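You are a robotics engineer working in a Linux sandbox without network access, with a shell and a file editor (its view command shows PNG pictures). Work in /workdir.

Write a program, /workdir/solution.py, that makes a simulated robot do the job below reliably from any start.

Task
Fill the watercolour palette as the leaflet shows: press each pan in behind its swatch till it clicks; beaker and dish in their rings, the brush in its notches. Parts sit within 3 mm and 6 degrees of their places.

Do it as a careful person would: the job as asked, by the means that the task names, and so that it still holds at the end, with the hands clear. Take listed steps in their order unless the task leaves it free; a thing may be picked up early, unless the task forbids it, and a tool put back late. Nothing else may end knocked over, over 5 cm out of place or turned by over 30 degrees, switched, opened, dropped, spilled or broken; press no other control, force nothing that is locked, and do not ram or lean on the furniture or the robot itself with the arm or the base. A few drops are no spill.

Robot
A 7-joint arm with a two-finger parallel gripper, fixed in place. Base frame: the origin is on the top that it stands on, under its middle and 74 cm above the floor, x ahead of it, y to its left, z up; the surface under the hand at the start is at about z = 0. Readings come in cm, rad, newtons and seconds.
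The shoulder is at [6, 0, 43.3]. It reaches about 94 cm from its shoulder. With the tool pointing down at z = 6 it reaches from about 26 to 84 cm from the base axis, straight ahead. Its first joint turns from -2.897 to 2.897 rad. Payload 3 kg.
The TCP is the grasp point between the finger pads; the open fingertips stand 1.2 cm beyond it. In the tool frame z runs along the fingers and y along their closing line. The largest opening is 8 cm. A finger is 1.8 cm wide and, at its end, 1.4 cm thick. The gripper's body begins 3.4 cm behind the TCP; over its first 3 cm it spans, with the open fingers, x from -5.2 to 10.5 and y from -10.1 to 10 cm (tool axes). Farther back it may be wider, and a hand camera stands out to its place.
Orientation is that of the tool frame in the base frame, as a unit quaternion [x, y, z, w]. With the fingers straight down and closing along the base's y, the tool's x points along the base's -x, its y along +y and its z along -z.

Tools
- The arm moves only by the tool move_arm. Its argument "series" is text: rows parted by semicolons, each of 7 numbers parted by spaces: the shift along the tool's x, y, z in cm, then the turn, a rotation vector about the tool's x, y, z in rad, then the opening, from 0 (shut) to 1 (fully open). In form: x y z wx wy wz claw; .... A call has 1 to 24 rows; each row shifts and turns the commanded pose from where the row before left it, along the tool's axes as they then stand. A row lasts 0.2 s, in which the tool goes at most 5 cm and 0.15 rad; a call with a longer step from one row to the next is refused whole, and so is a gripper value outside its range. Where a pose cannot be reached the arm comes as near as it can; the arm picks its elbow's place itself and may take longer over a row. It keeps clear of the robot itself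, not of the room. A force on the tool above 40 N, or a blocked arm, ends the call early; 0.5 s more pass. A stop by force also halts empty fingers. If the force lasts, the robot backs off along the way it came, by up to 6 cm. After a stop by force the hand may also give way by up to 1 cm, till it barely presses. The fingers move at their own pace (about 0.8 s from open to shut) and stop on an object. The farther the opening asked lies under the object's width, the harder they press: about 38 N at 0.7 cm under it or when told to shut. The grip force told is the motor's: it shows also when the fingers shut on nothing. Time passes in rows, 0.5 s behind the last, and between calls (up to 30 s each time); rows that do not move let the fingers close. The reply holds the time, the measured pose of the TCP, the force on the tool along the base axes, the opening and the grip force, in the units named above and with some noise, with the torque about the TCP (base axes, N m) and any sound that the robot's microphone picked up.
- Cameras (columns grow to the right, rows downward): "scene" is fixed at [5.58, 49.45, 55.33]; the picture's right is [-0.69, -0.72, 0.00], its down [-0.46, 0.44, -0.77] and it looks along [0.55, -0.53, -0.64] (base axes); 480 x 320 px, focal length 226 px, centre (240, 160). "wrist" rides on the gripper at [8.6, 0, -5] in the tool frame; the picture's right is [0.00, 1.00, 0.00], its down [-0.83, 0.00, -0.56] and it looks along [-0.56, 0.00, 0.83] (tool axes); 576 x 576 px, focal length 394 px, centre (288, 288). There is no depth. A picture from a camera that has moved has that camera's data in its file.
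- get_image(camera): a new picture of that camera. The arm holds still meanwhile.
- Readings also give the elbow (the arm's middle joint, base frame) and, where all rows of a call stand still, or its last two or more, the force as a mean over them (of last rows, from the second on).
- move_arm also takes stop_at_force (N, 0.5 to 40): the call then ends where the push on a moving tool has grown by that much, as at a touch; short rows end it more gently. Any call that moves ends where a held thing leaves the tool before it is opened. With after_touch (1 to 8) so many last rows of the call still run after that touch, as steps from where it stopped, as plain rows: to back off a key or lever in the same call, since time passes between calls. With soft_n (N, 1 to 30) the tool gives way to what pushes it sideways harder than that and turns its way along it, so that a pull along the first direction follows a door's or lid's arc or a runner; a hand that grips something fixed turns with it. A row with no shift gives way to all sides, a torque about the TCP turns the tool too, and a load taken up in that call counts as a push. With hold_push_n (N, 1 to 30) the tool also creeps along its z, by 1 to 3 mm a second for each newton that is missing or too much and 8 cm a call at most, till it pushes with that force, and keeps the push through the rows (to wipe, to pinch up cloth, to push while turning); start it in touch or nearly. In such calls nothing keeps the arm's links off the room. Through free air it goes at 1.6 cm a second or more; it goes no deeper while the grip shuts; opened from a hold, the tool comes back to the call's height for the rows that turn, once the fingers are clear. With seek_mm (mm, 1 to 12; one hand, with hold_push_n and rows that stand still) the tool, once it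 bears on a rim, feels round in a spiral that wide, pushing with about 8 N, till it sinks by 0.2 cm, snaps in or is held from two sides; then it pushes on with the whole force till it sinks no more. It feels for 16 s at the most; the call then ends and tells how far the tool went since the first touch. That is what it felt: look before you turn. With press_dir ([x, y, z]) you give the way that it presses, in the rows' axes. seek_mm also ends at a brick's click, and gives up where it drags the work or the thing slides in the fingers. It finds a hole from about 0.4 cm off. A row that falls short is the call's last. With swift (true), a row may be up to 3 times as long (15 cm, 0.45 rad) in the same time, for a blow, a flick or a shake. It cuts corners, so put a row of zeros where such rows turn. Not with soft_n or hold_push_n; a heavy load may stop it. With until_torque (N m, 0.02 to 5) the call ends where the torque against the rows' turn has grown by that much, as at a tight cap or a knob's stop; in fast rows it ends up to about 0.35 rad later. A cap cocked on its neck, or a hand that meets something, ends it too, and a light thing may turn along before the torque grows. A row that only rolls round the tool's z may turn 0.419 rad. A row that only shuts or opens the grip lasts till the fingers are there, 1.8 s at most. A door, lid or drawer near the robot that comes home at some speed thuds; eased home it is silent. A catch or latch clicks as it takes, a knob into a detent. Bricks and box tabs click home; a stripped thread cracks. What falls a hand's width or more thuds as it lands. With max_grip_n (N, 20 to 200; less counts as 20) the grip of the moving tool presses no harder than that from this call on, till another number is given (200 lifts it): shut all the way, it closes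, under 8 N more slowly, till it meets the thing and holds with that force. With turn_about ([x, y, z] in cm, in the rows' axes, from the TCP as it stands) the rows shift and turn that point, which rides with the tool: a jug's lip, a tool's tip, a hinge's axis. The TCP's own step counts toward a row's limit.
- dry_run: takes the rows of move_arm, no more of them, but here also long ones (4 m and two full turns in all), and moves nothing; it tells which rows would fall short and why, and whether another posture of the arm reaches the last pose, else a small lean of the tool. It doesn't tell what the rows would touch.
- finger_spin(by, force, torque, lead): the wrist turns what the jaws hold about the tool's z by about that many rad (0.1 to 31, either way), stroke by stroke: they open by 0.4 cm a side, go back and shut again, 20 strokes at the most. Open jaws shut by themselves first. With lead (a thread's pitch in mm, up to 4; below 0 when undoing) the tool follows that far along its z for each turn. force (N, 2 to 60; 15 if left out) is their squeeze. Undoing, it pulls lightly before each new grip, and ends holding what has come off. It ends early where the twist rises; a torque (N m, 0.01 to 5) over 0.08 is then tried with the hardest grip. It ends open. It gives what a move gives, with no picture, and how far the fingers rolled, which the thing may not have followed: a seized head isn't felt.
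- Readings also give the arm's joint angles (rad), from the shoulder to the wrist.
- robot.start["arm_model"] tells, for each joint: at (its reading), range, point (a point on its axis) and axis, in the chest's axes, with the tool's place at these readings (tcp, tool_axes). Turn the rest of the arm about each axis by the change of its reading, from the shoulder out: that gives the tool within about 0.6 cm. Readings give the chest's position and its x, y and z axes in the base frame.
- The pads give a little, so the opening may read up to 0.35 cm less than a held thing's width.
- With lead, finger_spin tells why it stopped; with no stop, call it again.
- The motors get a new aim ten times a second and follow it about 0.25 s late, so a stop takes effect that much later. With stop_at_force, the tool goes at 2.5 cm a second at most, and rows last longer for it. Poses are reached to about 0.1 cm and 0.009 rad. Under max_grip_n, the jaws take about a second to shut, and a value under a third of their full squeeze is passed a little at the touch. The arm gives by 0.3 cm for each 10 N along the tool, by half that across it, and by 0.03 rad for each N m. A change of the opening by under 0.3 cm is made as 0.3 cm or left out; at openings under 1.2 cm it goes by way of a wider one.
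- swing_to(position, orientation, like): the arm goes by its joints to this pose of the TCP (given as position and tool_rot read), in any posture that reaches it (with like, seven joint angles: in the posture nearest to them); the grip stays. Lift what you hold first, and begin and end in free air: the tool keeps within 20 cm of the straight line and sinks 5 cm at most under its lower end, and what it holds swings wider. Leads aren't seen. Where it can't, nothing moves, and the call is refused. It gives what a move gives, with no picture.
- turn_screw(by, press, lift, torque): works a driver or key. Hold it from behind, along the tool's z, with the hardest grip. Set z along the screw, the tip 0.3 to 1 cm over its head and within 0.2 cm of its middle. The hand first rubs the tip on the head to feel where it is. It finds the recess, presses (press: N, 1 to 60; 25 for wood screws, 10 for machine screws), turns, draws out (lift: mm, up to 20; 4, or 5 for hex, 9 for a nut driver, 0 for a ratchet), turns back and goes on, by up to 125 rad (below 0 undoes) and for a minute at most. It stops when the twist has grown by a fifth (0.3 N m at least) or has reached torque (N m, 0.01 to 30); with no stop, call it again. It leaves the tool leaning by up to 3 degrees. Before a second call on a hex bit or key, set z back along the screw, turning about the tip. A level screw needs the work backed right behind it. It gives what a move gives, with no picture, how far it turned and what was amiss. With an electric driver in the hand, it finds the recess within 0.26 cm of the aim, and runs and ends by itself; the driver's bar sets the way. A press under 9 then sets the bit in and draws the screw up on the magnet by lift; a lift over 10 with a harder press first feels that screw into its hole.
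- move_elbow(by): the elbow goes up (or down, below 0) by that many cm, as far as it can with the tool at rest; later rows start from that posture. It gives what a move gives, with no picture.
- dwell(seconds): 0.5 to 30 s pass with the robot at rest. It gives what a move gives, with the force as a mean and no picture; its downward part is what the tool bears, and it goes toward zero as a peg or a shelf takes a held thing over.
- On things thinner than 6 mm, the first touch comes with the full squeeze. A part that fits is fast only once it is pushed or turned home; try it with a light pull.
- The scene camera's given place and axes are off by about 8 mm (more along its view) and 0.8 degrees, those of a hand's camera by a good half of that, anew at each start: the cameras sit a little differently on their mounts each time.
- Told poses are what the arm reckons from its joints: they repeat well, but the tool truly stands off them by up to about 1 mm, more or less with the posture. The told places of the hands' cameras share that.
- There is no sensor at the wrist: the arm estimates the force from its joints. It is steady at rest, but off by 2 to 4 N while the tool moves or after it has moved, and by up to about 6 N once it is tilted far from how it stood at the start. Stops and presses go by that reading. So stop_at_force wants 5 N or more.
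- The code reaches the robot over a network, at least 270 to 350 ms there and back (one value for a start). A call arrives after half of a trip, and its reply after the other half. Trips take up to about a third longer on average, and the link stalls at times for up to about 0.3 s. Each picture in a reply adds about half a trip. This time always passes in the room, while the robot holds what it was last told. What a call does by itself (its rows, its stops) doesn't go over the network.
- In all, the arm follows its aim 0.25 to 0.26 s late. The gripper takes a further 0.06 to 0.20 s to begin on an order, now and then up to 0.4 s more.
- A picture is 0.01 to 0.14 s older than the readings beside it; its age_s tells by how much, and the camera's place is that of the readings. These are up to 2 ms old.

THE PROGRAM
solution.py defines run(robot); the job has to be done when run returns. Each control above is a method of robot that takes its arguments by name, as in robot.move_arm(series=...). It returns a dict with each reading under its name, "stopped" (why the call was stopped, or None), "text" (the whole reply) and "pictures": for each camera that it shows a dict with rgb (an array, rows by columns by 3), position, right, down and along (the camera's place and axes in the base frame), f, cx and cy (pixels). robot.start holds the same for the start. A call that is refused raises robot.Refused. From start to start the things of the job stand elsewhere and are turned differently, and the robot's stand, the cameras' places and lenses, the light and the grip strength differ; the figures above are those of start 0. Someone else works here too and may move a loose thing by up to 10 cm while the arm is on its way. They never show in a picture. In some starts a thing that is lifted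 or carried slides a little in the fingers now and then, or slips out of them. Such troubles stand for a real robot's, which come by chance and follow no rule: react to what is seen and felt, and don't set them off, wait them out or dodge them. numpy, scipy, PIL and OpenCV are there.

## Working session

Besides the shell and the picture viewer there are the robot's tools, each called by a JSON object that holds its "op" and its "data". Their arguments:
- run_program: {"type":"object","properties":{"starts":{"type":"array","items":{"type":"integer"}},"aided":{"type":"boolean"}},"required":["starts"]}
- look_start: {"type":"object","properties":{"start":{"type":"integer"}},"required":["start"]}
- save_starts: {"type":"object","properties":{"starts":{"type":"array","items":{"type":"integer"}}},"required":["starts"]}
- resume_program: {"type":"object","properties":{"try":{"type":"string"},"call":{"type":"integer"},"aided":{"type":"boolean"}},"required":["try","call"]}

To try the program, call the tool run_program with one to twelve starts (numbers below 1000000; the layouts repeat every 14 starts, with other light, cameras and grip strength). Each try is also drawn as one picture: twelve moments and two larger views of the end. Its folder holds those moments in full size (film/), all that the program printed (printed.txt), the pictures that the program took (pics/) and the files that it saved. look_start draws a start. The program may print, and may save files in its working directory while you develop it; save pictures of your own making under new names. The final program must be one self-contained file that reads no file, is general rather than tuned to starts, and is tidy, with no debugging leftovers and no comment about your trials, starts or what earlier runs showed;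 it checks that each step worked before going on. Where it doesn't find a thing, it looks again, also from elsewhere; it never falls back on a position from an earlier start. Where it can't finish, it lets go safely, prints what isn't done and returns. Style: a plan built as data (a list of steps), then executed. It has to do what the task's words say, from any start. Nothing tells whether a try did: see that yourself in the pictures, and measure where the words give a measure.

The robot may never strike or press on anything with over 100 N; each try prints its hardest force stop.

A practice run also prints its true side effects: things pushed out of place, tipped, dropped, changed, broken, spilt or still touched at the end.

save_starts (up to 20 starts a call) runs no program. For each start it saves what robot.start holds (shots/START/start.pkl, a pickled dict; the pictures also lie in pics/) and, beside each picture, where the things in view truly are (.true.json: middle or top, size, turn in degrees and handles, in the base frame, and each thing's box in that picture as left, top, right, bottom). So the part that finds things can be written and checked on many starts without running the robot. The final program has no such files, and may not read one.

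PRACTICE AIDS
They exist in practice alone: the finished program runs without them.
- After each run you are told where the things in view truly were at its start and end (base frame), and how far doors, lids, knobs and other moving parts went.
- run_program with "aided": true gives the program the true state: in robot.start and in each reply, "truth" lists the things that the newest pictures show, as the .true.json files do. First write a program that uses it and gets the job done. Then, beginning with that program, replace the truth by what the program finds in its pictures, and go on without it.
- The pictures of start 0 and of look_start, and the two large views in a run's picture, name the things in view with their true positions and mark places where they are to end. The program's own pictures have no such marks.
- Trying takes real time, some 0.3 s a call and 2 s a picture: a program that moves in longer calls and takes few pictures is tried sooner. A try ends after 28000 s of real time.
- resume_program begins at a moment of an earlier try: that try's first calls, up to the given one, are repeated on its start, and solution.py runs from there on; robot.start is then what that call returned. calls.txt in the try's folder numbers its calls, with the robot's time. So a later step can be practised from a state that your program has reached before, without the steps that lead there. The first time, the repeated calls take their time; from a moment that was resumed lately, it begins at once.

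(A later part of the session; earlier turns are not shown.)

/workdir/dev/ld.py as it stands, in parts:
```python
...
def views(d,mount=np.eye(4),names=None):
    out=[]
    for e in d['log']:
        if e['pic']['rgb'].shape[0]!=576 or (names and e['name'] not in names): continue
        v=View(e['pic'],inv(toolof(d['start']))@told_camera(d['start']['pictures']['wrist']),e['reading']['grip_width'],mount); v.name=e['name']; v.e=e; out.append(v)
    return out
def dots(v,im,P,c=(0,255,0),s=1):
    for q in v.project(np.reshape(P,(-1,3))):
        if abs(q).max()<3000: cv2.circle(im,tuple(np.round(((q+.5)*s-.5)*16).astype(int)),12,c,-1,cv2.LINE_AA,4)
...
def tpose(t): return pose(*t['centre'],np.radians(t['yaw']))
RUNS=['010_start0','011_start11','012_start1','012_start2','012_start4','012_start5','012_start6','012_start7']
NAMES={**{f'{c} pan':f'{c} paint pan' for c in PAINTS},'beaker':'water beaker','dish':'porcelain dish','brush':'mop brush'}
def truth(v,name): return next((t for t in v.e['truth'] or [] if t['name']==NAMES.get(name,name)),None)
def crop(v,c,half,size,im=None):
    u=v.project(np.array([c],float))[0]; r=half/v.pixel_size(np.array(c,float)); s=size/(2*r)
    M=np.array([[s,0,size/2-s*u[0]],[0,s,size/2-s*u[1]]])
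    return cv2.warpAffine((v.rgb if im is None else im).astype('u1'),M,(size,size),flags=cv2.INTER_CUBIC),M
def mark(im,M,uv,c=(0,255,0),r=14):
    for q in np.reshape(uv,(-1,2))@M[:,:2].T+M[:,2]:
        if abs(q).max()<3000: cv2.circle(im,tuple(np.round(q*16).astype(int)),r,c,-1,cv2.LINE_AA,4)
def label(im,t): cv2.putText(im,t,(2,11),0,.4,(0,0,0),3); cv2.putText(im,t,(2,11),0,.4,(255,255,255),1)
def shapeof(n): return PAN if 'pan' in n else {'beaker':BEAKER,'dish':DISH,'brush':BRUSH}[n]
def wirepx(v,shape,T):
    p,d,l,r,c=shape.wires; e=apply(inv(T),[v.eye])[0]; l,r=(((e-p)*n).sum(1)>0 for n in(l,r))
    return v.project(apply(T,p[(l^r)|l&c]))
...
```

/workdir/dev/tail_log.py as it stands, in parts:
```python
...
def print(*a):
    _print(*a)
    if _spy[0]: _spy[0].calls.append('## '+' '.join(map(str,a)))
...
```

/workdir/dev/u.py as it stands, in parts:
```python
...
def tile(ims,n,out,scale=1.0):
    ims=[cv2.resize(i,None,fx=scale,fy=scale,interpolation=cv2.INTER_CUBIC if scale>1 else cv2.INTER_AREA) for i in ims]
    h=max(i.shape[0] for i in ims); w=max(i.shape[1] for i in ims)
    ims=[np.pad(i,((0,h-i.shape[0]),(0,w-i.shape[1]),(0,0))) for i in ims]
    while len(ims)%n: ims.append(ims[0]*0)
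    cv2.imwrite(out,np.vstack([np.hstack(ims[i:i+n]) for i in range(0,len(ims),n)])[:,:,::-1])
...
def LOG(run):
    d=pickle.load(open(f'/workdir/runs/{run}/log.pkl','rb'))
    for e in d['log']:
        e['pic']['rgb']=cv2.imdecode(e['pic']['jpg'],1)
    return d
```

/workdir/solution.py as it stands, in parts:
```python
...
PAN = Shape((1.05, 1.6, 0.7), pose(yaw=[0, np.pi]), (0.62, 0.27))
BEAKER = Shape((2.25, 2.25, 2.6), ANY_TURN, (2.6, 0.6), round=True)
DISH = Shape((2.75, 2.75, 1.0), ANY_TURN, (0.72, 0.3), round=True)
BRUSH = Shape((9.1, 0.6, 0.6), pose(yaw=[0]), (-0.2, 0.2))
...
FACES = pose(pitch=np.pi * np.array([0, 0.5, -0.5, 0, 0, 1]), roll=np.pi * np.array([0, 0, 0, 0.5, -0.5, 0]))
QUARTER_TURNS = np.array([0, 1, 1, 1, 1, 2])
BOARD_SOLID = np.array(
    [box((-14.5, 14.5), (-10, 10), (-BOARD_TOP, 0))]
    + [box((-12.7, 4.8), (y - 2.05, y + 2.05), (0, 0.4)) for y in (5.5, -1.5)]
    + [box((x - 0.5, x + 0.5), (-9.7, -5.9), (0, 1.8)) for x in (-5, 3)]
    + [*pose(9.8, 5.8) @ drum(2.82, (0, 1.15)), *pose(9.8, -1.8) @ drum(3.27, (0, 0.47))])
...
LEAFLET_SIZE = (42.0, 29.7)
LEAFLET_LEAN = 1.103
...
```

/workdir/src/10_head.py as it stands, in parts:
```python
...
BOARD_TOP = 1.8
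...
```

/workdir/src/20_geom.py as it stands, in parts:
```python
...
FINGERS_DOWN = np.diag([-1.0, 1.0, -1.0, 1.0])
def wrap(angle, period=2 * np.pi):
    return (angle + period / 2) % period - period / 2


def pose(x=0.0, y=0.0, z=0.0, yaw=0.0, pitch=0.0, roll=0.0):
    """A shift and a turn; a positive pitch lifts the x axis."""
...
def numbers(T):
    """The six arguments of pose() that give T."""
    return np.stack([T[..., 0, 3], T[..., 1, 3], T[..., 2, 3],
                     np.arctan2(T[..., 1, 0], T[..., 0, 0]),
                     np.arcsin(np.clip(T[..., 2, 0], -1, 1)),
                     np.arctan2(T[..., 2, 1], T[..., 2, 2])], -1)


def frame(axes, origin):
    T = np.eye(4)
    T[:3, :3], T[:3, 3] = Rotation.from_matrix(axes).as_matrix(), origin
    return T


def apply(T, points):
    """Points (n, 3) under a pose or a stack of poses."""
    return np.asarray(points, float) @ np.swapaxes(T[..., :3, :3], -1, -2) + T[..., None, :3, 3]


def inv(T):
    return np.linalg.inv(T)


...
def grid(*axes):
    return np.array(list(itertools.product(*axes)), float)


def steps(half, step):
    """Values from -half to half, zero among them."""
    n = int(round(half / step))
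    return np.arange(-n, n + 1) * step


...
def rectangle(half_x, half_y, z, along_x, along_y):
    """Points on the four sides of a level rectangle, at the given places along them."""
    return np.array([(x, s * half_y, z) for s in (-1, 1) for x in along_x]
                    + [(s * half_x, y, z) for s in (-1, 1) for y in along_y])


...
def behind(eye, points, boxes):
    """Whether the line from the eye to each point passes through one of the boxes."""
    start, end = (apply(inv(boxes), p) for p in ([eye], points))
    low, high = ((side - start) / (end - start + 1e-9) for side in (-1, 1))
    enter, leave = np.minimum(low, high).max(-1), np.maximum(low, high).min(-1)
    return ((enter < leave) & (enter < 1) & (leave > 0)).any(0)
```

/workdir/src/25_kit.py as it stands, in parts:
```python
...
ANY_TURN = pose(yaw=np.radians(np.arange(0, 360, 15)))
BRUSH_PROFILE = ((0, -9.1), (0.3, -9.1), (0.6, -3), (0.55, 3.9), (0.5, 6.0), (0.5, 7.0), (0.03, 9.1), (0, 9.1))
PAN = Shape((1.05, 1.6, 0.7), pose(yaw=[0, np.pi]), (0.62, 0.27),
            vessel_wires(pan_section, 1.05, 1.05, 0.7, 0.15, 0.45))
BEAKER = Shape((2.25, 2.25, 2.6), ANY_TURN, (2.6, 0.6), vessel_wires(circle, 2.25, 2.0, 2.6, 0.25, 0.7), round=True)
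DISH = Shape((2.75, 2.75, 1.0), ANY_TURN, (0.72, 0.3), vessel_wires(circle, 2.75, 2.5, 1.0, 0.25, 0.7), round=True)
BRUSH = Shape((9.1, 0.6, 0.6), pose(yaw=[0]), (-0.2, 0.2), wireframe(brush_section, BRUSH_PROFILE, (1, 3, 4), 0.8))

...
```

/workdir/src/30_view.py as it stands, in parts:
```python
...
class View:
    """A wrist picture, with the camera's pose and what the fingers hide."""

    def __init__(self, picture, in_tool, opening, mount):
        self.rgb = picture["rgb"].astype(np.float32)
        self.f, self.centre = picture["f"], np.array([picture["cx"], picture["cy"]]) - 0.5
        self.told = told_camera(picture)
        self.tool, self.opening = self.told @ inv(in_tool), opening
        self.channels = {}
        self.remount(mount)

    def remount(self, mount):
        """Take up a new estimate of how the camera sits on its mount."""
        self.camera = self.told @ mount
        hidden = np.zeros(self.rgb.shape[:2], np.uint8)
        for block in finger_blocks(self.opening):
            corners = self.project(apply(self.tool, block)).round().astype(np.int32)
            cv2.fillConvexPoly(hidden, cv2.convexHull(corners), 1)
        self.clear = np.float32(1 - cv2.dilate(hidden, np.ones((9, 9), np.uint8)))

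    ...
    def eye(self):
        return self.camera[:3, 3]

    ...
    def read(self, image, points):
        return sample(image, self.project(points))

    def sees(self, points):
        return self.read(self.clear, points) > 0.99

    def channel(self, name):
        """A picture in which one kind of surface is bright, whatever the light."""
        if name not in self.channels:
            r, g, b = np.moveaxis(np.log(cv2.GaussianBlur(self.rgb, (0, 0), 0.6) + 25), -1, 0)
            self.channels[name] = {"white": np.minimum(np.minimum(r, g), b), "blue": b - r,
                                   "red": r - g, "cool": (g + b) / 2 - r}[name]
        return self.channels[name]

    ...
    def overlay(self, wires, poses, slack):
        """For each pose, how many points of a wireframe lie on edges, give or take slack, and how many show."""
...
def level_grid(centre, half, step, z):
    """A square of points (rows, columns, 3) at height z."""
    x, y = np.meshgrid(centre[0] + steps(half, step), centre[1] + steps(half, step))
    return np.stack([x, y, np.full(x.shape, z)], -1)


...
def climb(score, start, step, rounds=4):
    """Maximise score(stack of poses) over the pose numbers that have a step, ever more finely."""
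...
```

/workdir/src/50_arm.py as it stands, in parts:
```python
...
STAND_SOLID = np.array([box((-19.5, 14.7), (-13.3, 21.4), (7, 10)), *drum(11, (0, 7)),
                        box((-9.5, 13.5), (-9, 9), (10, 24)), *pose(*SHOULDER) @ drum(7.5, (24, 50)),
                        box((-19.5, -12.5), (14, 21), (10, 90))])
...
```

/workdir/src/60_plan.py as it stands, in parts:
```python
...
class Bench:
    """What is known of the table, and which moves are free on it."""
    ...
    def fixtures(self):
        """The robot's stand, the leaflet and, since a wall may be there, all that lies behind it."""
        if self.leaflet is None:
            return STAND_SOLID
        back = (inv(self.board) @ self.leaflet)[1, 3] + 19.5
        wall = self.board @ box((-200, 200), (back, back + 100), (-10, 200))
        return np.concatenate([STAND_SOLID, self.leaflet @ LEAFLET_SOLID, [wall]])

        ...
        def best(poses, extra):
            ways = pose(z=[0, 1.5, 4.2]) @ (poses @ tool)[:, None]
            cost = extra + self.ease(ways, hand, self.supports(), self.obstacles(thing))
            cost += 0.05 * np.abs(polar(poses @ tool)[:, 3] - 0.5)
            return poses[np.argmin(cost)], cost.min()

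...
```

```bash
cd /workdir && python - <<'E'
s=open('src/25_kit.py').read()
s=s.replace("BRUSH_PROFILE = ((0, -9.1), (0.3, -9.1), (0.6, -3), (0.55, 3.9), (0.5, 6.0), (0.5, 7.0), (0.03, 9.1), (0, 9.1))",
"BRUSH_PROFILE = ((0, -9.2), (0.25, -9.15), (0.53, -8), (0.66, -6.3), (0.66, 3.85), (0.66, 5.95), (0.66, 6.9),\n                 (0.44, 8.0), (0.06, 9.1))")
s=s.replace("BRUSH_PROFILE, (1, 3, 4), 0.8","BRUSH_PROFILE, (1, 4, 5), 0.8")
s=s.replace("pan_section, 1.05, 1.05, 0.7, 0.15,","pan_section, 1.05, 1.02, 0.68, 0.16,")
s=s.replace("circle, 2.25, 2.0, 2.6, 0.25,","circle, 2.24, 2.21, 2.6, 0.3,").replace("circle, 2.75, 2.5, 1.0, 0.25,","circle, 2.77, 2.7, 1.0, 0.33,")
open('src/25_kit.py','w').write(s)
E
cat > src/40_fit.py <<'E'


# ---------------------------------------------------------------------------------------
# Finding things in pictures
# ---------------------------------------------------------------------------------------

def match(views, shape, poses, slack=0):
    """How well a shape lies on the edges of the pictures at each pose, from 0 to about 0.7."""
    on_edges, shown = sum(view.overlay(shape.wires, poses, slack) for view in views)
    return on_edges / (shown + 6)


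def fit(views, shape, guess, spread, axes=np.eye(4)):
    """The best pose of a shape near a guess, and its match.

    The spread tells how far the guess may be off in each of the numbers of a pose, along the axes.
    """
    about, spread = frame(axes[:3, :3], guess[:3, 3]), np.array(spread, float)
    step = np.repeat([0.2, 0.2 / max(shape.half)], 3)
    weights = 0.02 * (spread > 0) / (spread + step) ** 2

    def score(moves, slack=0):
        return match(views, shape, about @ moves @ inv(about) @ guess, slack) * (1 - numbers(moves) ** 2 @ weights)

    moves = pose(*grid(*map(steps, spread, step)).T)
    starts = moves[np.argsort(-score(moves, 0.08))[:3]]
    move, value = max((climb(score, start, 0.4 * step * (spread > 0), 3) for start in starts), key=lambda r: r[1])
    return about @ move @ inv(about) @ guess, value
E
cat > dev/t2.py <<'E'
exec(open('dev/ld.py').read())
import pickle
rng=np.random.default_rng(0); R=[]; t0=time.time()
for run in RUNS:
    d=LOG(run); V=views(d,d['log'][-1]['mount'])
    for i,v in enumerate(V):
        e=v.e
        names=[n for n in NAMES if n not in e['done']] if v.name in('sweep','closeup') else [e['current']] if v.name=='watch' else []
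        for n in names:
            t=truth(v,n)
            if not t or t['tilt']>3 or not v.sees(np.array([t['centre']]))[0]: continue
            sh=shapeof(n); T=tpose(t); G=T@pose(*rng.uniform(-.4,.4,2),0,rng.uniform(-.4,.4)/max(sh.half)*(not sh.round))
            F,s=fit([v],sh,G,(.6,.6,0,0 if sh.round else .6/max(sh.half),0,0))
            kind=v.name if v.name!='watch' else 'after' if 'put' in e['who'] else 'near' if v.tool[2,3]<t['centre'][2]+sh.half[2]+3.2 else 'hover'
            # decoy: bare place nearby
            R.append((run,i,n,kind,s,*numbers(inv(T)@F)[[0,1,3]]))
        v.channels={}
pickle.dump(R,open('tmp/R.pkl','wb')); print(len(R),time.time()-t0)
for kind in ('sweep','closeup','hover','near','after'):
    for k in ('pan','beaker','dish','brush'):
        A=np.array([r[4:] for r in R if r[3]==kind and r[2].endswith(k)]); err=np.hypot(A[:,1],A[:,2])
        print(kind,k,len(A),'score',np.percentile(A[:,0],[0,5,50]).round(2),'err',np.percentile(err,[50,95,100]).round(2),'yaw',np.percentile(np.degrees(abs(A[:,3])),[50,95,100]).round(1))
E
time python dev/t2.py
```

```text
926 19.45111656188965
sweep pan 295 score [0.2  0.34 0.42] err [0.18 0.42 1.13] yaw [ 1.2  3.8 29.7]
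sweep beaker 24 score [0.49 0.52 0.61] err [0.1  0.38 0.76] yaw [0. 0. 0.]
sweep dish 17 score [0.4  0.41 0.45] err [0.19 0.45 0.5 ] yaw [0. 0. 0.]
sweep brush 20 score [0.26 0.33 0.46] err [0.18 0.42 0.44] yaw [0.3 1.1 1.4]
closeup pan 148 score [0.27 0.36 0.48] err [0.13 0.33 0.62] yaw [0.5 2.5 5.4]
closeup beaker 9 score [0.53 0.55 0.69] err [0.14 0.39 0.47] yaw [0. 0. 0.]
closeup dish 11 score [0.46 0.48 0.56] err [0.2  0.29 0.35] yaw [0. 0. 0.]
closeup brush 9 score [0.37 0.38 0.47] err [0.12 0.18 0.18] yaw [0.3 0.7 0.8]
hover pan 110 score [0.35 0.46 0.57] err [0.13 0.24 0.31] yaw [0.4 1.3 2. ]Traceback (most recent call last):
  File "/workdir/dev/t2.py", line 21, in <module>
    A=np.array([r[4:] for r in R if r[3]==kind and r[2].endswith(k)]); err=np.hypot(A[:,1],A[:,2])
                                                                                    ~^^^^^
IndexError: too many indices for array: array is 1-dimensional, but 2 were indexed

real	0m19.740s
user	0m18.966s
sys	0m0.968s
```

```bash
cd /workdir && python - <<'E'
s=open('dev/t2.py').read()
s=s.replace("'near' if v.tool[2,3]<t['centre'][2]+sh.half[2]+3.2 else 'hover'","'near' if V[i-1].name=='watch' and V[i-1].e['current']==n and 'put' not in V[i-1].e['who'] else 'hover'")
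s=s.replace("*numbers(inv(T)@F)[[0,1,3]]))","*(pose(yaw=-numbers(v.tool@FINGERS_DOWN)[3])[:3,:3]@(F-T)[:3,3])[:2],numbers(inv(T)@F)[3]))")
s=s.replace("('sweep','closeup','hover','near','after')","('hover','near','after')")
s+='''
for run in RUNS:
  print(run,end=' ')
  for kind in ('hover','near','after'):
    A=np.array([r[5:] for r in R if r[3]==kind and r[0]==run]); print(kind,A.mean(0).round(2)[:2],A.std(0).round(2)[:2],end=' ')
  print()
print(sorted([(round(r[4],2),*r[:4]) for r in R if r[3] in('hover','near','after')])[:12])
'''
open('dev/t2.py','w').write(s)
E
time python dev/t2.py
```

```text
926 18.99621033668518
hover pan 108 score [0.44 0.47 0.57] err [0.13 0.24 0.31] yaw [0.4 1.3 2. ]
hover beaker 7 score [0.51 0.52 0.6 ] err [0.13 0.18 0.19] yaw [0. 0. 0.]
hover dish 7 score [0.54 0.54 0.56] err [0.09 0.23 0.26] yaw [0. 0. 0.]
hover brush 8 score [0.41 0.41 0.47] err [0.12 0.19 0.22] yaw [0.3 0.8 0.9]
near pan 110 score [0.05 0.35 0.52] err [0.14 0.28 0.91] yaw [ 0.4  1.6 25.1]
near beaker 7 score [0.52 0.54 0.63] err [0.15 0.19 0.19] yaw [0. 0. 0.]
near dish 9 score [0.36 0.42 0.56] err [0.08 0.22 0.23] yaw [0. 0. 0.]
near brush 8 score [0.39 0.39 0.42] err [0.11 0.22 0.25] yaw [0.4 0.8 0.9]
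after pan 107 score [0.4  0.46 0.53] err [0.11 0.24 0.31] yaw [0.5 1.3 2. ]
after beaker 7 score [0.56 0.57 0.6 ] err [0.11 0.15 0.15] yaw [0. 0. 0.]
after dish 8 score [0.53 0.54 0.58] err [0.13 0.19 0.2 ] yaw [0. 0. 0.]
after brush 7 score [0.39 0.39 0.43] err [0.13 0.16 0.17] yaw [0.2 0.9 1.1]
010_start0 hover [-0.03 -0.  ] [0.07 0.05] near [-0.03  0.  ] [0.06 0.06] after [-0.04 -0.05] [0.04 0.05] 
011_start11 hover [0.07 0.05] [0.07 0.08] near [0.07 0.04] [0.14 0.08] after [0.07 0.09] [0.05 0.05] 
012_start1 hover [-0.02  0.  ] [0.06 0.07] near [-0.04 -0.01] [0.07 0.08] after [0.03 0.02] [0.05 0.04] 
012_start2 hover [ 0.02 -0.  ] [0.09 0.09] near [ 0.01 -0.  ] [0.1 0.1] after [-0.04  0.06] [0.11 0.05] 
012_start4 hover [0.06 0.02] [0.13 0.13] near [ 0.07 -0.03] [0.14 0.24] after [ 0.04 -0.1 ] [0.08 0.06] 
012_start5 hover [0.04 0.  ] [0.08 0.04] near [0.05 0.  ] [0.09 0.05] after [-0.02  0.01] [0.07 0.03] 
012_start6 hover [-0.04 -0.03] [0.12 0.17] near [-0.06 -0.04] [0.13 0.16] after [-0.06 -0.16] [0.05 0.12] 
012_start7 hover [ 0.02 -0.04] [0.09 0.12] near [-0.   -0.04] [0.09 0.11] after [-0.06 -0.08] [0.04 0.06] 
[(np.float64(0.05), '012_start4', 43, 'blue pan', 'near'), (np.float64(0.31), '012_start4', 67, 'white pan', 'near'), (np.float64(0.33), '011_start11', 60, 'grey pan', 'near'), (np.float64(0.34), '011_start11', 52, 'brown pan', 'near'), (np.float64(0.34), '012_start5', 61, 'white pan', 'near'), (np.float64(0.35), '012_start6', 23, 'red pan', 'near'), (np.float64(0.36), '012_start6', 79, 'dish', 'near'), (np.float64(0.36), '012_start7', 65, 'white pan', 'near'), (np.float64(0.39), '012_start1', 81, 'brush', 'near'), (np.float64(0.39), '012_start5', 57, 'grey pan', 'near'), (np.float64(0.39), '012_start6', 85, 'brush', 'after'), (np.float64(0.39), '012_start7',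 17, 'orange pan', 'near')]
real	0m19.303s
user	0m18.562s
sys	0m0.936s
```

```bash
cd /workdir && cat > dev/t3.py <<'E'
exec(open('dev/ld.py').read())
ims=[]
for run,ks,n in (('012_start4',(40,41,42,43),'blue pan'),('012_start4',(66,67),'white pan'),('011_start11',(59,60),'grey pan')):
    d=LOG(run); V=views(d,d['log'][-1]['mount'])
    for k in ks:
        im=(255*(V[k].rgb/255)**.6).astype('u1'); t=truth(V[k],n)
        if t: dots(V[k],im,[t['centre']])
        label(im,f"{k} {V[k].e['current']} {V[k].e['who'][:3]}"); ims.append(im)
tile(ims,4,'tmp/a.png',.6)
E
python dev/t3.py; grep -A28 "== blue" runs/012_start4/trace.txt | cut -c1-170
```

```text
== blue pan
165 241s swing swing<travel<take p=[27.6, 27.48, 9.12] F=[-1.2, 0.9, 1.2] w=3.99 g=0.0 q3=-0.01 
166 242s swing swing<travel<take p=[20.05, 19.14, 7.49] F=[-3.5, 2.2, 2.8] w=3.99 g=0.1 q3=0.01 
167 picture 42 watch<take<step
168 244s move_ slide<take<step p=[16.76, 18.35, 3.46] F=[-2.5, 0.4, 3.4] w=4.8 g=0.0 q3=0.10 
169 picture 43 watch<take<step
170 dry every row is in reach
171 246s move_ slide<take<step p=[16.4, 18.19, 3.03] F=[-0.4, 0.4, 2.4] w=4.8 g=0.1 q3=0.12 
172 248s move_ slide<take<step p=[15.77, 18.01, 2.11] F=[-1.2, 0.4, 2.0] w=4.8 g=0.0 q3=0.14 
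173 249s move_ slide<grip<take p=[15.76, 18.0, 2.12] F=[-1.2, 0.3, 2.2] w=3.09 g=45.6 q3=0.14 
174 251s move_ slide<take<step p=[20.54, 19.33, 8.14] F=[-3.6, 0.6, 2.1] w=3.09 g=44.7 q3=0.01 
175 252s swing swing<travel<put p=[29.25, 27.74, 8.16] F=[-2.3, -0.3, 0.3] w=3.09 g=45.2 q3=-0.01 
176 254s swing swing<travel<put p=[38.85, 35.26, 8.2] F=[-1.7, 0.4, 1.6] w=3.09 g=44.7 q3=-0.02 
177 picture 44 measure_hold<put<step
## blue pan slid [0.28 0.02 0.32] 1
178 256s move_ slide<put<step p=[39.3, 35.23, 5.67] F=[-1.3, 1.4, 1.3] w=3.09 g=44.8 q3=-0.01 
179 258s move_ slide<put<step p=[39.22, 35.28, 4.32] F=[-2.0, 0.0, 2.8] w=3.09 g=45.0 q3=-0.01 stopped in row 8: the force on the tool changed by as much as was asked; th
180 259s move_ slide<press<put p=[39.15, 35.33, 4.09] F=[-4.3, -0.4, 10.8] w=3.09 g=44.8 q3=-0.01 
181 261s move_ slide<press<put p=[39.16, 35.34, 4.09] F=[-6.1, -2.1, 18.4] w=3.09 g=45.0 q3=-0.01 
182 262s move_ slide<press<put p=[39.2, 35.34, 3.95] F=[-7.9, -2.4, 21.1] w=3.09 g=45.0 q3=-0.01 heard: snap
183 263s move_ slide<put<step p=[39.19, 35.34, 3.95] F=[-3.0, 1.3, 3.1] w=3.09 g=45.3 q3=-0.01 
184 264s move_ slide<grip<put p=[39.23, 35.2, 3.93] F=[-1.7, -1.0, 1.9] w=3.99 g=0.0 q3=-0.01 
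185 265s move_ slide<put<step p=[39.16, 35.3, 10.93] F=[-1.7, -1.1, 0.2] w=3.99 g=0.1 q3=-0.01 
186 picture 45 watch<put<step
== teal pan
187 268s swing swing<travel<take p=[8.83, 31.42, 7.5] F=[0.2, 1.8, 0.7] w=3.99 g=0.2 q3=0.01 
188 picture 46 watch<take<step
189 270s move_ slide<take<step p=[9.37, 30.16, 3.82] F=[-1.7, 1.1, 0.9] w=3.3 g=0.2 q3=-0.05 
190 picture 47 watch<take<step
```

View /workdir/tmp/a.png

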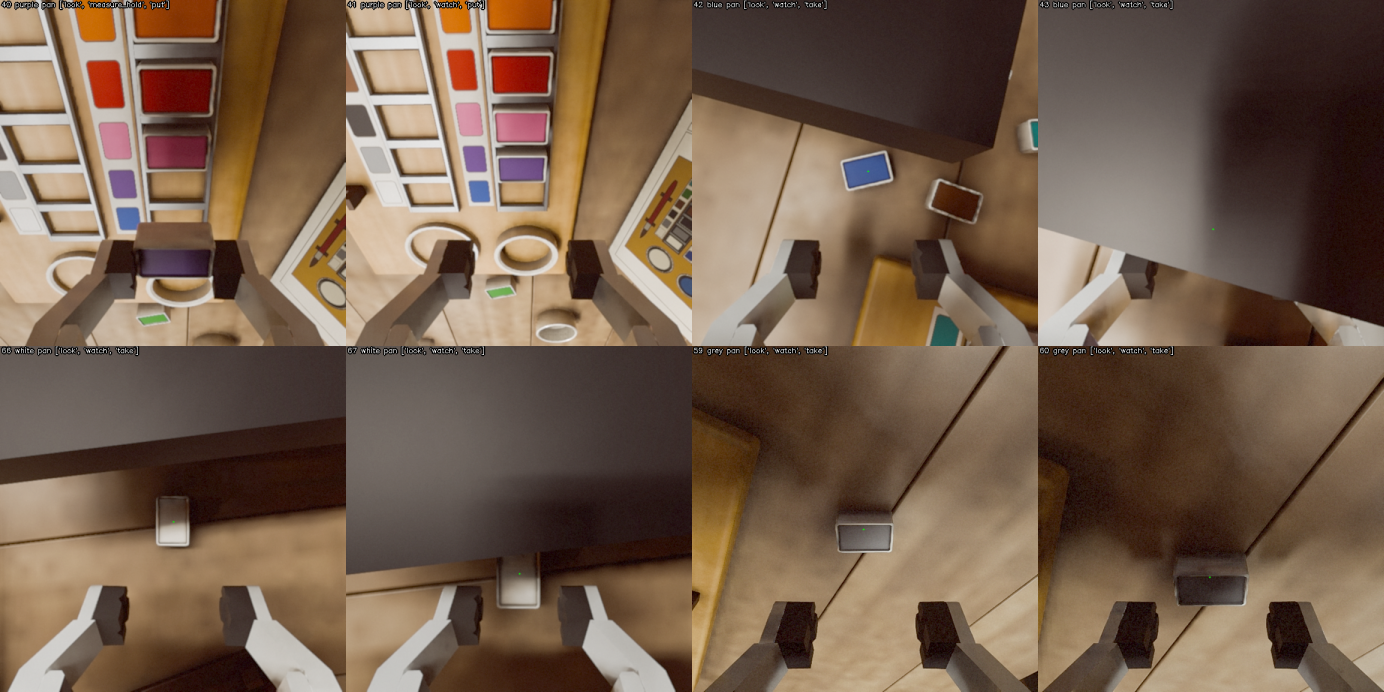

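```bash
cd /workdir && cat >> src/40_fit.py <<'E'


def showing(views, shape, T):
    """The views in which most of a thing is to be seen."""
    return [view for view in views if view.sees(apply(T, shape.wires[0])).mean() > 0.6]


def level_spread(shape, face, reach):
    """How far a guess may be off for a thing that lies flat on a face."""
    turn = 0 if shape.round and QUARTER_TURNS[face] != 1 else min(0.2, reach / max(shape.half))
    return reach, reach, 0, turn, 0, 0


def spot(view, shape, face, floor, allowed, most):
    """The likeliest poses in a picture of a shape that lies on a face at the height of the floor."""
    half = np.abs(FACES[face, :3, :3]) @ shape.half
    plane = level_grid(view.eye, 60, 0.25, floor + half[2])
    if shape is BRUSH:
        red = view.read(view.channel("red"), plane)
        cue = cv2.GaussianBlur(red, (0, 0), 1.5) - cv2.GaussianBlur(red, (0, 0), 6)
    else:
        edges, blur = view.read(view.edges(1), plane), 3 * half[:2].min()
        cue = (cv2.GaussianBlur(np.linalg.norm(edges, axis=2), (0, 0), blur)
               - np.linalg.norm(cv2.GaussianBlur(edges, (0, 0), blur), axis=2))
    cells, cue = plane[cue > 0.08], cue[cue > 0.08]
    good = view.sees(cells) & allowed(view.eye, cells)
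    cells = cells[good][np.argsort(-cue[good])]
    step = level_spread(shape, face, 0.45)[3]
    turns = np.arange(0, np.pi if shape is PAN and QUARTER_TURNS[face] != 1 else 2 * np.pi, step or 7)
    poses = (pose(*cells[:40000 // len(turns)].T)[:, None] @ pose(yaw=turns) @ FACES[face]).reshape(-1, 4, 4)
    if not len(poses):
        return []
    values = np.concatenate([match([view], shape, part, 0.12) for part in np.array_split(poses, len(poses) // 4000 + 1)])
    found = []
    while len(found) < most and values.max() > 0.1:
        found.append(poses[np.argmax(values)])
        values[np.linalg.norm((poses - found[-1])[:, :3, 3], axis=1) < 1.5] = 0
    return found


def spot_leaflet(views, board):
    """The pose behind the board at which the border of a white sheet fits the pictures best."""
    width, height = LEAFLET_SIZE
    inner, outer = (rectangle(width / 2 + d, height / 2 + d, 0, steps(20, 2), steps(13, 2)) + (0, height / 2, 0)
                    for d in (-0.4, 0.4))

    def sheet(moves):
        return board @ pose(0, 17, -BOARD_TOP) @ moves @ pose(roll=LEAFLET_LEAN)

    def score(moves):
        a, b = apply(sheet(moves), inner), apply(sheet(moves), outer)
        return sum((np.tanh(3 * (view.read(view.channel("white"), a) - view.read(view.channel("white"), b)))
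                    * view.sees(a) * view.sees(b)).sum(1) for view in views)

    moves = pose(*grid([0], steps(7, 0.5), [0], steps(0.3, 0.025)).T)
    moves = moves[np.argsort(-score(moves))[:12], None] @ pose(steps(14, 0.5))
    moves = moves.reshape(-1, 4, 4)
    move, value = climb(score, moves[np.argmax(score(moves))], (0.3, 0.3, 0, 0.012, 0, 0), 3)
    return sheet(move), value
E
python - <<'E'
s=open('/workdir/src/30_view.py').read()
s=s.replace('''    """A wrist picture, with the camera's pose and what the fingers hide."""

    def __init__(self, picture, in_tool, opening, mount):''','''    """A wrist picture, with the camera's pose and what the fingers and other screens hide."""

    def __init__(self, picture, in_tool, opening, mount, screens):''')
s=s.replace("self.tool, self.opening = self.told @ inv(in_tool), opening","self.tool, self.opening, self.screens = self.told @ inv(in_tool), opening, screens")
s=s.replace('''        hidden = np.zeros(self.rgb.shape[:2], np.uint8)
''','''        rows, columns = self.rgb.shape[:2]
        pixels = grid(range(2, rows, 4), range(2, columns, 4))[:, ::-1]
        far = apply(self.camera, 100 * np.c_[(pixels - self.centre) / self.f, np.ones(len(pixels))])
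        hidden = cv2.resize(np.uint8(behind(self.eye, far, self.screens)).reshape(rows // 4, -1), (columns, rows))
''')
open('/workdir/src/30_view.py','w').write(s)
s=open('/workdir/dev/ld.py').read()
s=s.replace("e['reading']['grip_width'],mount)","e['reading']['grip_width'],mount,STAND_SOLID[:0 if e.get('grasp') else 1])")
open('/workdir/dev/ld.py','w').write(s)
E
cat > dev/t3.py <<'E'
exec(open('dev/ld.py').read())
import pickle
H=[]
for run in RUNS:
    d=LOG(run); V=views(d,d['log'][-1]['mount'],('find_board','sweep','closeup')); V=[v for v in V if v.e['current'] is None]
    T0={}
    for v in V[::-1]: T0.update({t['name']:t for t in v.e['truth'] or []})
    B=V[-1].e['board']; t0=time.time()
    L,val=spot_leaflet([v for v in V if v.name!='closeup'],B); Lt=tpose(T0['leaflet'])@pose(0,-9.65,-13.3,roll=LEAFLET_LEAN)
    print(run,'leaflet',numbers(inv(B)@L)[[0,1,3]],'err',(numbers(inv(B)@L)-numbers(inv(B)@Lt))[[0,1,3]],round(val),'%.1fs'%(time.time()-t0))
    b=Bench(None,[]); b.board,b.leaflet=B,L
    solids=np.concatenate([b.fixtures()[1:],B@BOARD_SOLID[:1]])
    def allowed(eye,P):
        x,y,_=apply(inv(B),P).T
        return (abs(x)<50)&(abs(y+2)<27)&~behind(eye,P,solids)
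    t0=time.time()
    for i,v in enumerate(V):
        if v.name=='find_board': continue
        for k,sh,fl,most in (('pan',PAN,0,14),('beaker',BEAKER,0,3),('dish',DISH,0,3),('brush',BRUSH,1.3,3)):
            tr=[n for n in NAMES if n.endswith(k) and NAMES[n] in T0]; got=set()
            for G in spot(v,sh,0,fl,allowed,most):
                F,s=fit([v],sh,G,level_spread(sh,0,.2))
                n=[n for n in tr if np.linalg.norm(F[:3,3]-T0[NAMES[n]]['centre'])<.8 and (sh.round or abs(wrap(numbers(F)[3]-np.radians(T0[NAMES[n]]['yaw']),np.pi if sh is PAN else 2*np.pi))<.2)]
                near=min(np.linalg.norm(F[:2,3]-T0[NAMES[n]]['centre'][:2]) for n in NAMES if NAMES[n] in T0)
                got|=set(n); H.append((run,i,v.name,k,'true' if n else 'near' if near<3.5 else 'false',s,F,n))
            for n in tr:
                if n not in got and showing([v],sh,tpose(T0[NAMES[n]])) and np.linalg.norm(v.eye-T0[NAMES[n]]['centre'])<65: H.append((run,i,v.name,k,'miss',0,tpose(T0[NAMES[n]]),[n]))
    print('%.1fs'%(time.time()-t0))
pickle.dump(H,open('tmp/H.pkl','wb'))
for vn in('sweep','closeup'):
  for k in('pan','beaker','dish','brush'):
    print(vn,k,*[f"{c} {len(A)} {np.percentile(A,[0,5,50] if c=='true' else [50,95,100]).round(2) if A and c!='miss' else ''}" for c in('true','near','false','miss') for A in [[h[5] for h in H if h[2:5]==(vn,k,c)]]])
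print([(h[0],h[1],h[7]) for h in H if h[4]=='miss'])
E
time python dev/t3.py
```

```text
010_start0 leaflet [-5.82  19.476  0.115] err [-0.033  0.144 -0.007] 151 0.1s
12.1s
011_start11 leaflet [-4.349 12.612 -0.019] err [ 0.182  0.005 -0.002] 181 0.1s
13.4s
012_start1 leaflet [-5.848 20.85   0.007] err [ 0.245  0.094 -0.013] 168 0.1s
12.7sTraceback (most recent call last):
  File "/workdir/dev/t3.py", line 9, in <module>
    L,val=spot_leaflet([v for v in V if v.name!='closeup'],B); Lt=tpose(T0['leaflet'])@pose(0,-9.65,-13.3,roll=LEAFLET_LEAN)
                                                                        ~~^^^^^^^^^^^
KeyError: 'leaflet'

real	0m40.673s
user	1m13.054s
sys	0m0.511s
```

```bash
cd /workdir && sed -i "s/    T0={}/    T0={'leaflet':d['T']['leaflet']}/" dev/t3.py && time python dev/t3.py
```

```text
010_start0 leaflet [-5.82  19.476  0.115] err [-0.033  0.144 -0.007] 151 0.1s
12.2s
011_start11 leaflet [-4.349 12.612 -0.019] err [ 0.182  0.005 -0.002] 181 0.1s
13.5s
012_start1 leaflet [-5.848 20.85   0.007] err [ 0.245  0.094 -0.013] 168 0.1s
12.5s
012_start2 leaflet [ 8.176 20.487  0.066] err [-0.537  0.118 -0.001] 139 0.2s
11.7s
012_start4 leaflet [-8.06  17.321 -0.144] err [ 0.261  0.115 -0.005] 166 0.1s
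9.0s
012_start5 leaflet [-3.071 21.    -0.038] err [-0.267 -0.033 -0.002] 163 0.1s
13.4s
012_start6 leaflet [-3.787 15.919  0.201] err [-0.355 -0.024 -0.009] 210 0.1s
12.6s
012_start7 leaflet [-4.637 14.663  0.072] err [0.154 0.203 0.004] 152 0.1s
9.4s
sweep pan true 250 [0.24 0.34 0.43] near 154 [0.23 0.31 0.37] false 142 [0.23 0.31 0.34] miss 44 
sweep beaker true 25 [0.49 0.52 0.61] near 14 [0.31 0.4  0.41] false 78 [0.3  0.45 0.53] miss 0 
sweep dish true 18 [0.23 0.38 0.45] near 86 [0.27 0.47 0.52] false 13 [0.23 0.32 0.37] miss 0 
sweep brush true 17 [0.36 0.37 0.46] near 29 [0.35 0.45 0.5 ] false 71 [0.3  0.43 0.49] miss 2 
closeup pan true 146 [0.24 0.34 0.48] near 143 [0.22 0.31 0.42] false 136 [0.22 0.3  0.47] miss 1 
closeup beaker true 9 [0.53 0.55 0.69] near 18 [0.28 0.37 0.42] false 66 [0.25 0.35 0.39] miss 0 
closeup dish true 11 [0.34 0.37 0.56] near 59 [0.21 0.48 0.53] false 20 [0.18 0.25 0.36] miss 0 
closeup brush true 9 [0.37 0.38 0.44] near 16 [0.29 0.37 0.37] false 68 [0.3  0.44 0.49] miss 0 
[('010_start0', 7, ['grey pan']), ('010_start0', 7, ['white pan']), ('010_start0', 7, ['brush']), ('010_start0', 8, ['grey pan']), ('011_start11', 7, ['pink pan']), ('011_start11', 7, ['grey pan']), ('011_start11', 7, ['white pan']), ('011_start11', 8, ['red pan']), ('011_start11', 8, ['black pan']), ('011_start11', 8, ['grey pan']), ('011_start11', 8, ['white pan']), ('012_start1', 5, ['grey pan']), ('012_start1', 6, ['pink pan']), ('012_start1', 6, ['grey pan']), ('012_start1', 6, ['white pan']), ('012_start1', 7, ['pink pan']), ('012_start1', 8, ['brush']), ('012_start1', 9, ['orange pan']), ('012_start1', 9, ['pink pan']), ('012_start1', 9, ['white pan']), ('012_start2', 8, ['grey pan']), ('012_start2', 9, ['grey pan']), ('012_start2', 13, ['pink pan']), ('012_start2',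 13, ['white pan']), ('012_start4', 8, ['pink pan']), ('012_start4', 8, ['grey pan']), ('012_start4', 10, ['pink pan']), ('012_start4', 12, ['black pan']), ('012_start5', 6, ['grey pan']), ('012_start5', 7, ['pink pan']), ('012_start5', 8, ['pink pan']), ('012_start5', 9, ['black pan']), ('012_start5', 9, ['grey pan']), ('012_start5', 10, ['purple pan']), ('012_start5', 10, ['grey pan']), ('012_start5', 10, ['white pan']), ('012_start6', 5, ['grey pan']), ('012_start6', 6, ['purple pan']), ('012_start6', 6, ['grey pan']), ('012_start6', 7, ['pink pan']), ('012_start6', 7, ['grey pan']), ('012_start7', 5, ['grey pan']), ('012_start7', 6, ['pink pan']), ('012_start7', 6, ['grey pan']), ('012_start7', 7, ['pink pan']), ('012_start7', 8, ['grey pan']), ('012_start7', 8, ['white pan'])]
real	1m39.054s
user	2m59.500s
sys	0m0.740s
```

```bash
cd /workdir && python - <<'E'
s=open('src/40_fit.py').read()
s=s.replace('''    cells, cue = plane[cue > 0.08], cue[cue > 0.08]
''','''    high = cue > np.maximum(0.025, 0.88 * cv2.dilate(cue, np.ones((9, 9), np.uint8)))
    cells, cue = plane[high], cue[high]
''')
open('src/40_fit.py','w').write(s)
E
time python dev/t3.py | tail -9; cat > dev/t4.py <<'E'
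exec(open('dev/ld.py').read())
import pickle
H=pickle.load(open('tmp/H.pkl','rb')); VV={}
def V(run,i):
    if run not in VV: d=LOG(run); VV[run]=views(d,d['log'][-1]['mount'],('find_board','sweep','closeup'))
    return VV[run][i]
ims=[]
for k,cls,n,sg in (('pan',('false','near'),16,-1),('pan',('miss','true'),16,1),('beaker',('false',),8,-1),('dish',('near','false'),8,-1),('dish',('true',),4,1),('brush',('miss','true'),4,1)):
    for h in sorted([h for h in H if h[3]==k and h[4] in cls],key=lambda h:sg*h[5])[:n]:
        sh=shapeof(k); im,M=crop(V(*h[:2]),h[6][:3,3],max(sh.half)+2,160); mark(im,M,wirepx(V(*h[:2]),sh,h[6])[::2],r=8); label(im,f'{h[4]} {h[5]:.2f} {h[0][9:]}/{h[1]}'); ims.append(im)
tile(ims,8,'tmp/a.png')
E
python dev/t4.py
```

```text
sweep pan true 164 [0.2  0.25 0.39] near 120 [0.23 0.31 0.34] false 262 [0.21 0.3  0.38] miss 133 
sweep beaker true 25 [0.35 0.42 0.61] near 22 [0.28 0.39 0.41] false 70 [0.27 0.44 0.53] miss 0 
sweep dish true 17 [0.23 0.39 0.46] near 88 [0.25 0.47 0.52] false 12 [0.22 0.31 0.33] miss 1 
sweep brush true 17 [0.33 0.35 0.47] near 21 [0.35 0.39 0.5 ] false 79 [0.3  0.44 0.49] miss 3 
closeup pan true 113 [0.2  0.23 0.4 ] near 82 [0.21 0.28 0.42] false 228 [0.2  0.26 0.35] miss 43 
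closeup beaker true 8 [0.58 0.6  0.69] near 29 [0.22 0.36 0.42] false 54 [0.23 0.34 0.36] miss 0 
closeup dish true 10 [0.34 0.37 0.56] near 67 [0.19 0.47 0.53] false 12 [0.17 0.23 0.23] miss 1 
closeup brush true 9 [0.37 0.38 0.47] near 13 [0.3  0.37 0.37] false 71 [0.29 0.44 0.48] miss 0 
[('010_start0', 5, ['yellow pan']), ('010_start0', 6, ['yellow pan']), ('010_start0', 7, ['yellow pan']), ('010_start0', 7, ['orange pan']), ('010_start0', 7, ['red pan']), ('010_start0', 7, ['green pan']), ('010_start0', 7, ['black pan']), ('010_start0', 7, ['white pan']), ('010_start0', 7, ['brush']), ('010_start0', 8, ['yellow pan']), ('010_start0', 8, ['orange pan']), ('010_start0', 8, ['blue pan']), ('010_start0', 8, ['brown pan']), ('010_start0', 8, ['grey pan']), ('010_start0', 8, ['white pan']), ('010_start0', 9, ['white pan']), ('010_start0', 11, ['brown pan']), ('010_start0', 12, ['grey pan']), ('010_start0', 13, ['yellow pan']), ('011_start11', 5, ['red pan']), ('011_start11', 6, ['grey pan']), ('011_start11', 7, ['orange pan']), ('011_start11', 7, ['red pan']), ('011_start11', 7, ['pink pan']), ('011_start11', 7, ['purple pan']), ('011_start11', 7, ['white pan']), ('011_start11', 8, ['orange pan']), ('011_start11', 8, ['red pan']), ('011_start11', 8, ['pink pan']), ('011_start11', 8, ['blue pan']), ('011_start11', 8, ['teal pan']), ('011_start11', 8, ['black pan']), ('011_start11', 8, ['grey pan']), ('011_start11', 8, ['white pan']), ('011_start11', 9, ['green pan']), ('011_start11', 9, ['black pan']), ('011_start11', 10, ['orange pan']), ('011_start11', 10, ['brown pan']), ('011_start11', 10, ['white pan']), ('011_start11', 11, ['purple pan']), ('011_start11', 14, ['pink pan']), ('011_start11', 14, ['teal pan']), ('012_start1', 5, ['red pan']), ('012_start1', 5, ['grey pan']),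 ('012_start1', 6, ['yellow pan']), ('012_start1', 6, ['orange pan']), ('012_start1', 6, ['pink pan']), ('012_start1', 6, ['blue pan']), ('012_start1', 6, ['teal pan']), ('012_start1', 6, ['green pan']), ('012_start1', 6, ['black pan']), ('012_start1', 6, ['grey pan']), ('012_start1', 6, ['white pan']), ('012_start1', 7, ['pink pan']), ('012_start1', 7, ['brush']), ('012_start1', 8, ['orange pan']), ('012_start1', 8, ['pink pan']), ('012_start1', 8, ['blue pan']), ('012_start1', 8, ['brush']), ('012_start1', 9, ['orange pan']), ('012_start1', 9, ['pink pan']), ('012_start1', 9, ['blue pan']), ('012_start1', 9, ['teal pan']), ('012_start1', 9, ['white pan']), ('012_start1', 10, ['dish']), ('012_start1', 11, ['grey pan']), ('012_start1', 13, ['pink pan']), ('012_start1', 13, ['brown pan']), ('012_start2', 8, ['black pan']), ('012_start2', 8, ['grey pan']), ('012_start2', 9, ['grey pan']), ('012_start2', 9, ['white pan']), ('012_start2', 10, ['black pan']), ('012_start2', 11, ['green pan']), ('012_start2', 11, ['black pan']), ('012_start2', 12, ['brown pan']), ('012_start2', 12, ['white pan']), ('012_start2', 13, ['pink pan']), ('012_start2', 13, ['blue pan']), ('012_start2', 13, ['teal pan']), ('012_start2', 13, ['white pan']), ('012_start2', 14, ['purple pan']), ('012_start2', 14, ['black pan']), ('012_start2', 14, ['grey pan']), ('012_start2', 15, ['green pan']), ('012_start2', 15, ['black pan']), ('012_start2', 16, ['brown pan']), ('012_start2', 16, ['white pan']), ('012_start4', 7, ['red pan']), ('012_start4', 7, ['black pan']), ('012_start4', 8, ['red pan']), ('012_start4', 8, ['pink pan']), ('012_start4', 8, ['purple pan']), ('012_start4', 8, ['green pan']), ('012_start4', 8, ['brown pan']), ('012_start4', 8, ['black pan']), ('012_start4', 9, ['white pan']), ('012_start4',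 10, ['pink pan']), ('012_start4', 10, ['white pan']), ('012_start4', 11, ['purple pan']), ('012_start4', 11, ['grey pan']), ('012_start4', 12, ['purple pan']), ('012_start4', 12, ['black pan']), ('012_start4', 13, ['pink pan']), ('012_start4', 13, ['white pan']), ('012_start5', 6, ['yellow pan']), ('012_start5', 6, ['red pan']), ('012_start5', 6, ['purple pan']), ('012_start5', 6, ['grey pan']), ('012_start5', 7, ['pink pan']), ('012_start5', 7, ['green pan']), ('012_start5', 7, ['grey pan']), ('012_start5', 7, ['white pan']), ('012_start5', 8, ['pink pan']), ('012_start5', 8, ['teal pan']), ('012_start5', 8, ['white pan']), ('012_start5', 9, ['red pan']), ('012_start5', 9, ['green pan']), ('012_start5', 9, ['black pan']), ('012_start5', 9, ['grey pan']), ('012_start5', 10, ['purple pan']), ('012_start5', 10, ['blue pan']), ('012_start5', 10, ['brown pan']), ('012_start5', 10, ['grey pan']), ('012_start5', 10, ['white pan']), ('012_start5', 11, ['purple pan']), ('012_start5', 11, ['green pan']), ('012_start5', 12, ['pink pan']), ('012_start5', 12, ['blue pan']), ('012_start5', 12, ['teal pan']), ('012_start5', 12, ['white pan']), ('012_start5', 14, ['blue pan']), ('012_start5', 14, ['white pan']), ('012_start5', 15, ['black pan']), ('012_start6', 5, ['purple pan']), ('012_start6', 5, ['grey pan']), ('012_start6', 6, ['yellow pan']), ('012_start6', 6, ['purple pan']), ('012_start6', 6, ['blue pan']), ('012_start6', 6, ['brown pan']), ('012_start6', 6, ['black pan']), ('012_start6', 6, ['grey pan']), ('012_start6', 6, ['dish']), ('012_start6', 7, ['yellow pan']), ('012_start6', 7, ['pink pan']), ('012_start6', 7, ['grey pan']), ('012_start6', 8, ['orange pan']), ('012_start6', 8, ['pink pan']), ('012_start6', 8, ['blue pan']), ('012_start6', 8, ['brown pan']), ('012_start6',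 8, ['grey pan']), ('012_start6', 8, ['white pan']), ('012_start6', 9, ['orange pan']), ('012_start6', 9, ['pink pan']), ('012_start6', 9, ['green pan']), ('012_start6', 10, ['pink pan']), ('012_start6', 10, ['blue pan']), ('012_start6', 11, ['yellow pan']), ('012_start6', 11, ['black pan']), ('012_start6', 11, ['grey pan']), ('012_start6', 13, ['pink pan']), ('012_start6', 13, ['white pan']), ('012_start7', 5, ['yellow pan']), ('012_start7', 5, ['grey pan']), ('012_start7', 6, ['orange pan']), ('012_start7', 6, ['red pan']), ('012_start7', 6, ['pink pan']), ('012_start7', 6, ['purple pan']), ('012_start7', 6, ['blue pan']), ('012_start7', 6, ['teal pan']), ('012_start7', 6, ['grey pan']), ('012_start7', 6, ['white pan']), ('012_start7', 7, ['orange pan']), ('012_start7', 7, ['pink pan']), ('012_start7', 8, ['purple pan']), ('012_start7', 8, ['teal pan']), ('012_start7', 8, ['grey pan']), ('012_start7', 8, ['white pan']), ('012_start7', 9, ['black pan']), ('012_start7', 10, ['pink pan']), ('012_start7', 10, ['white pan'])]
real	1m21.717s
user	2m27.432s
sys	0m0.664s
```

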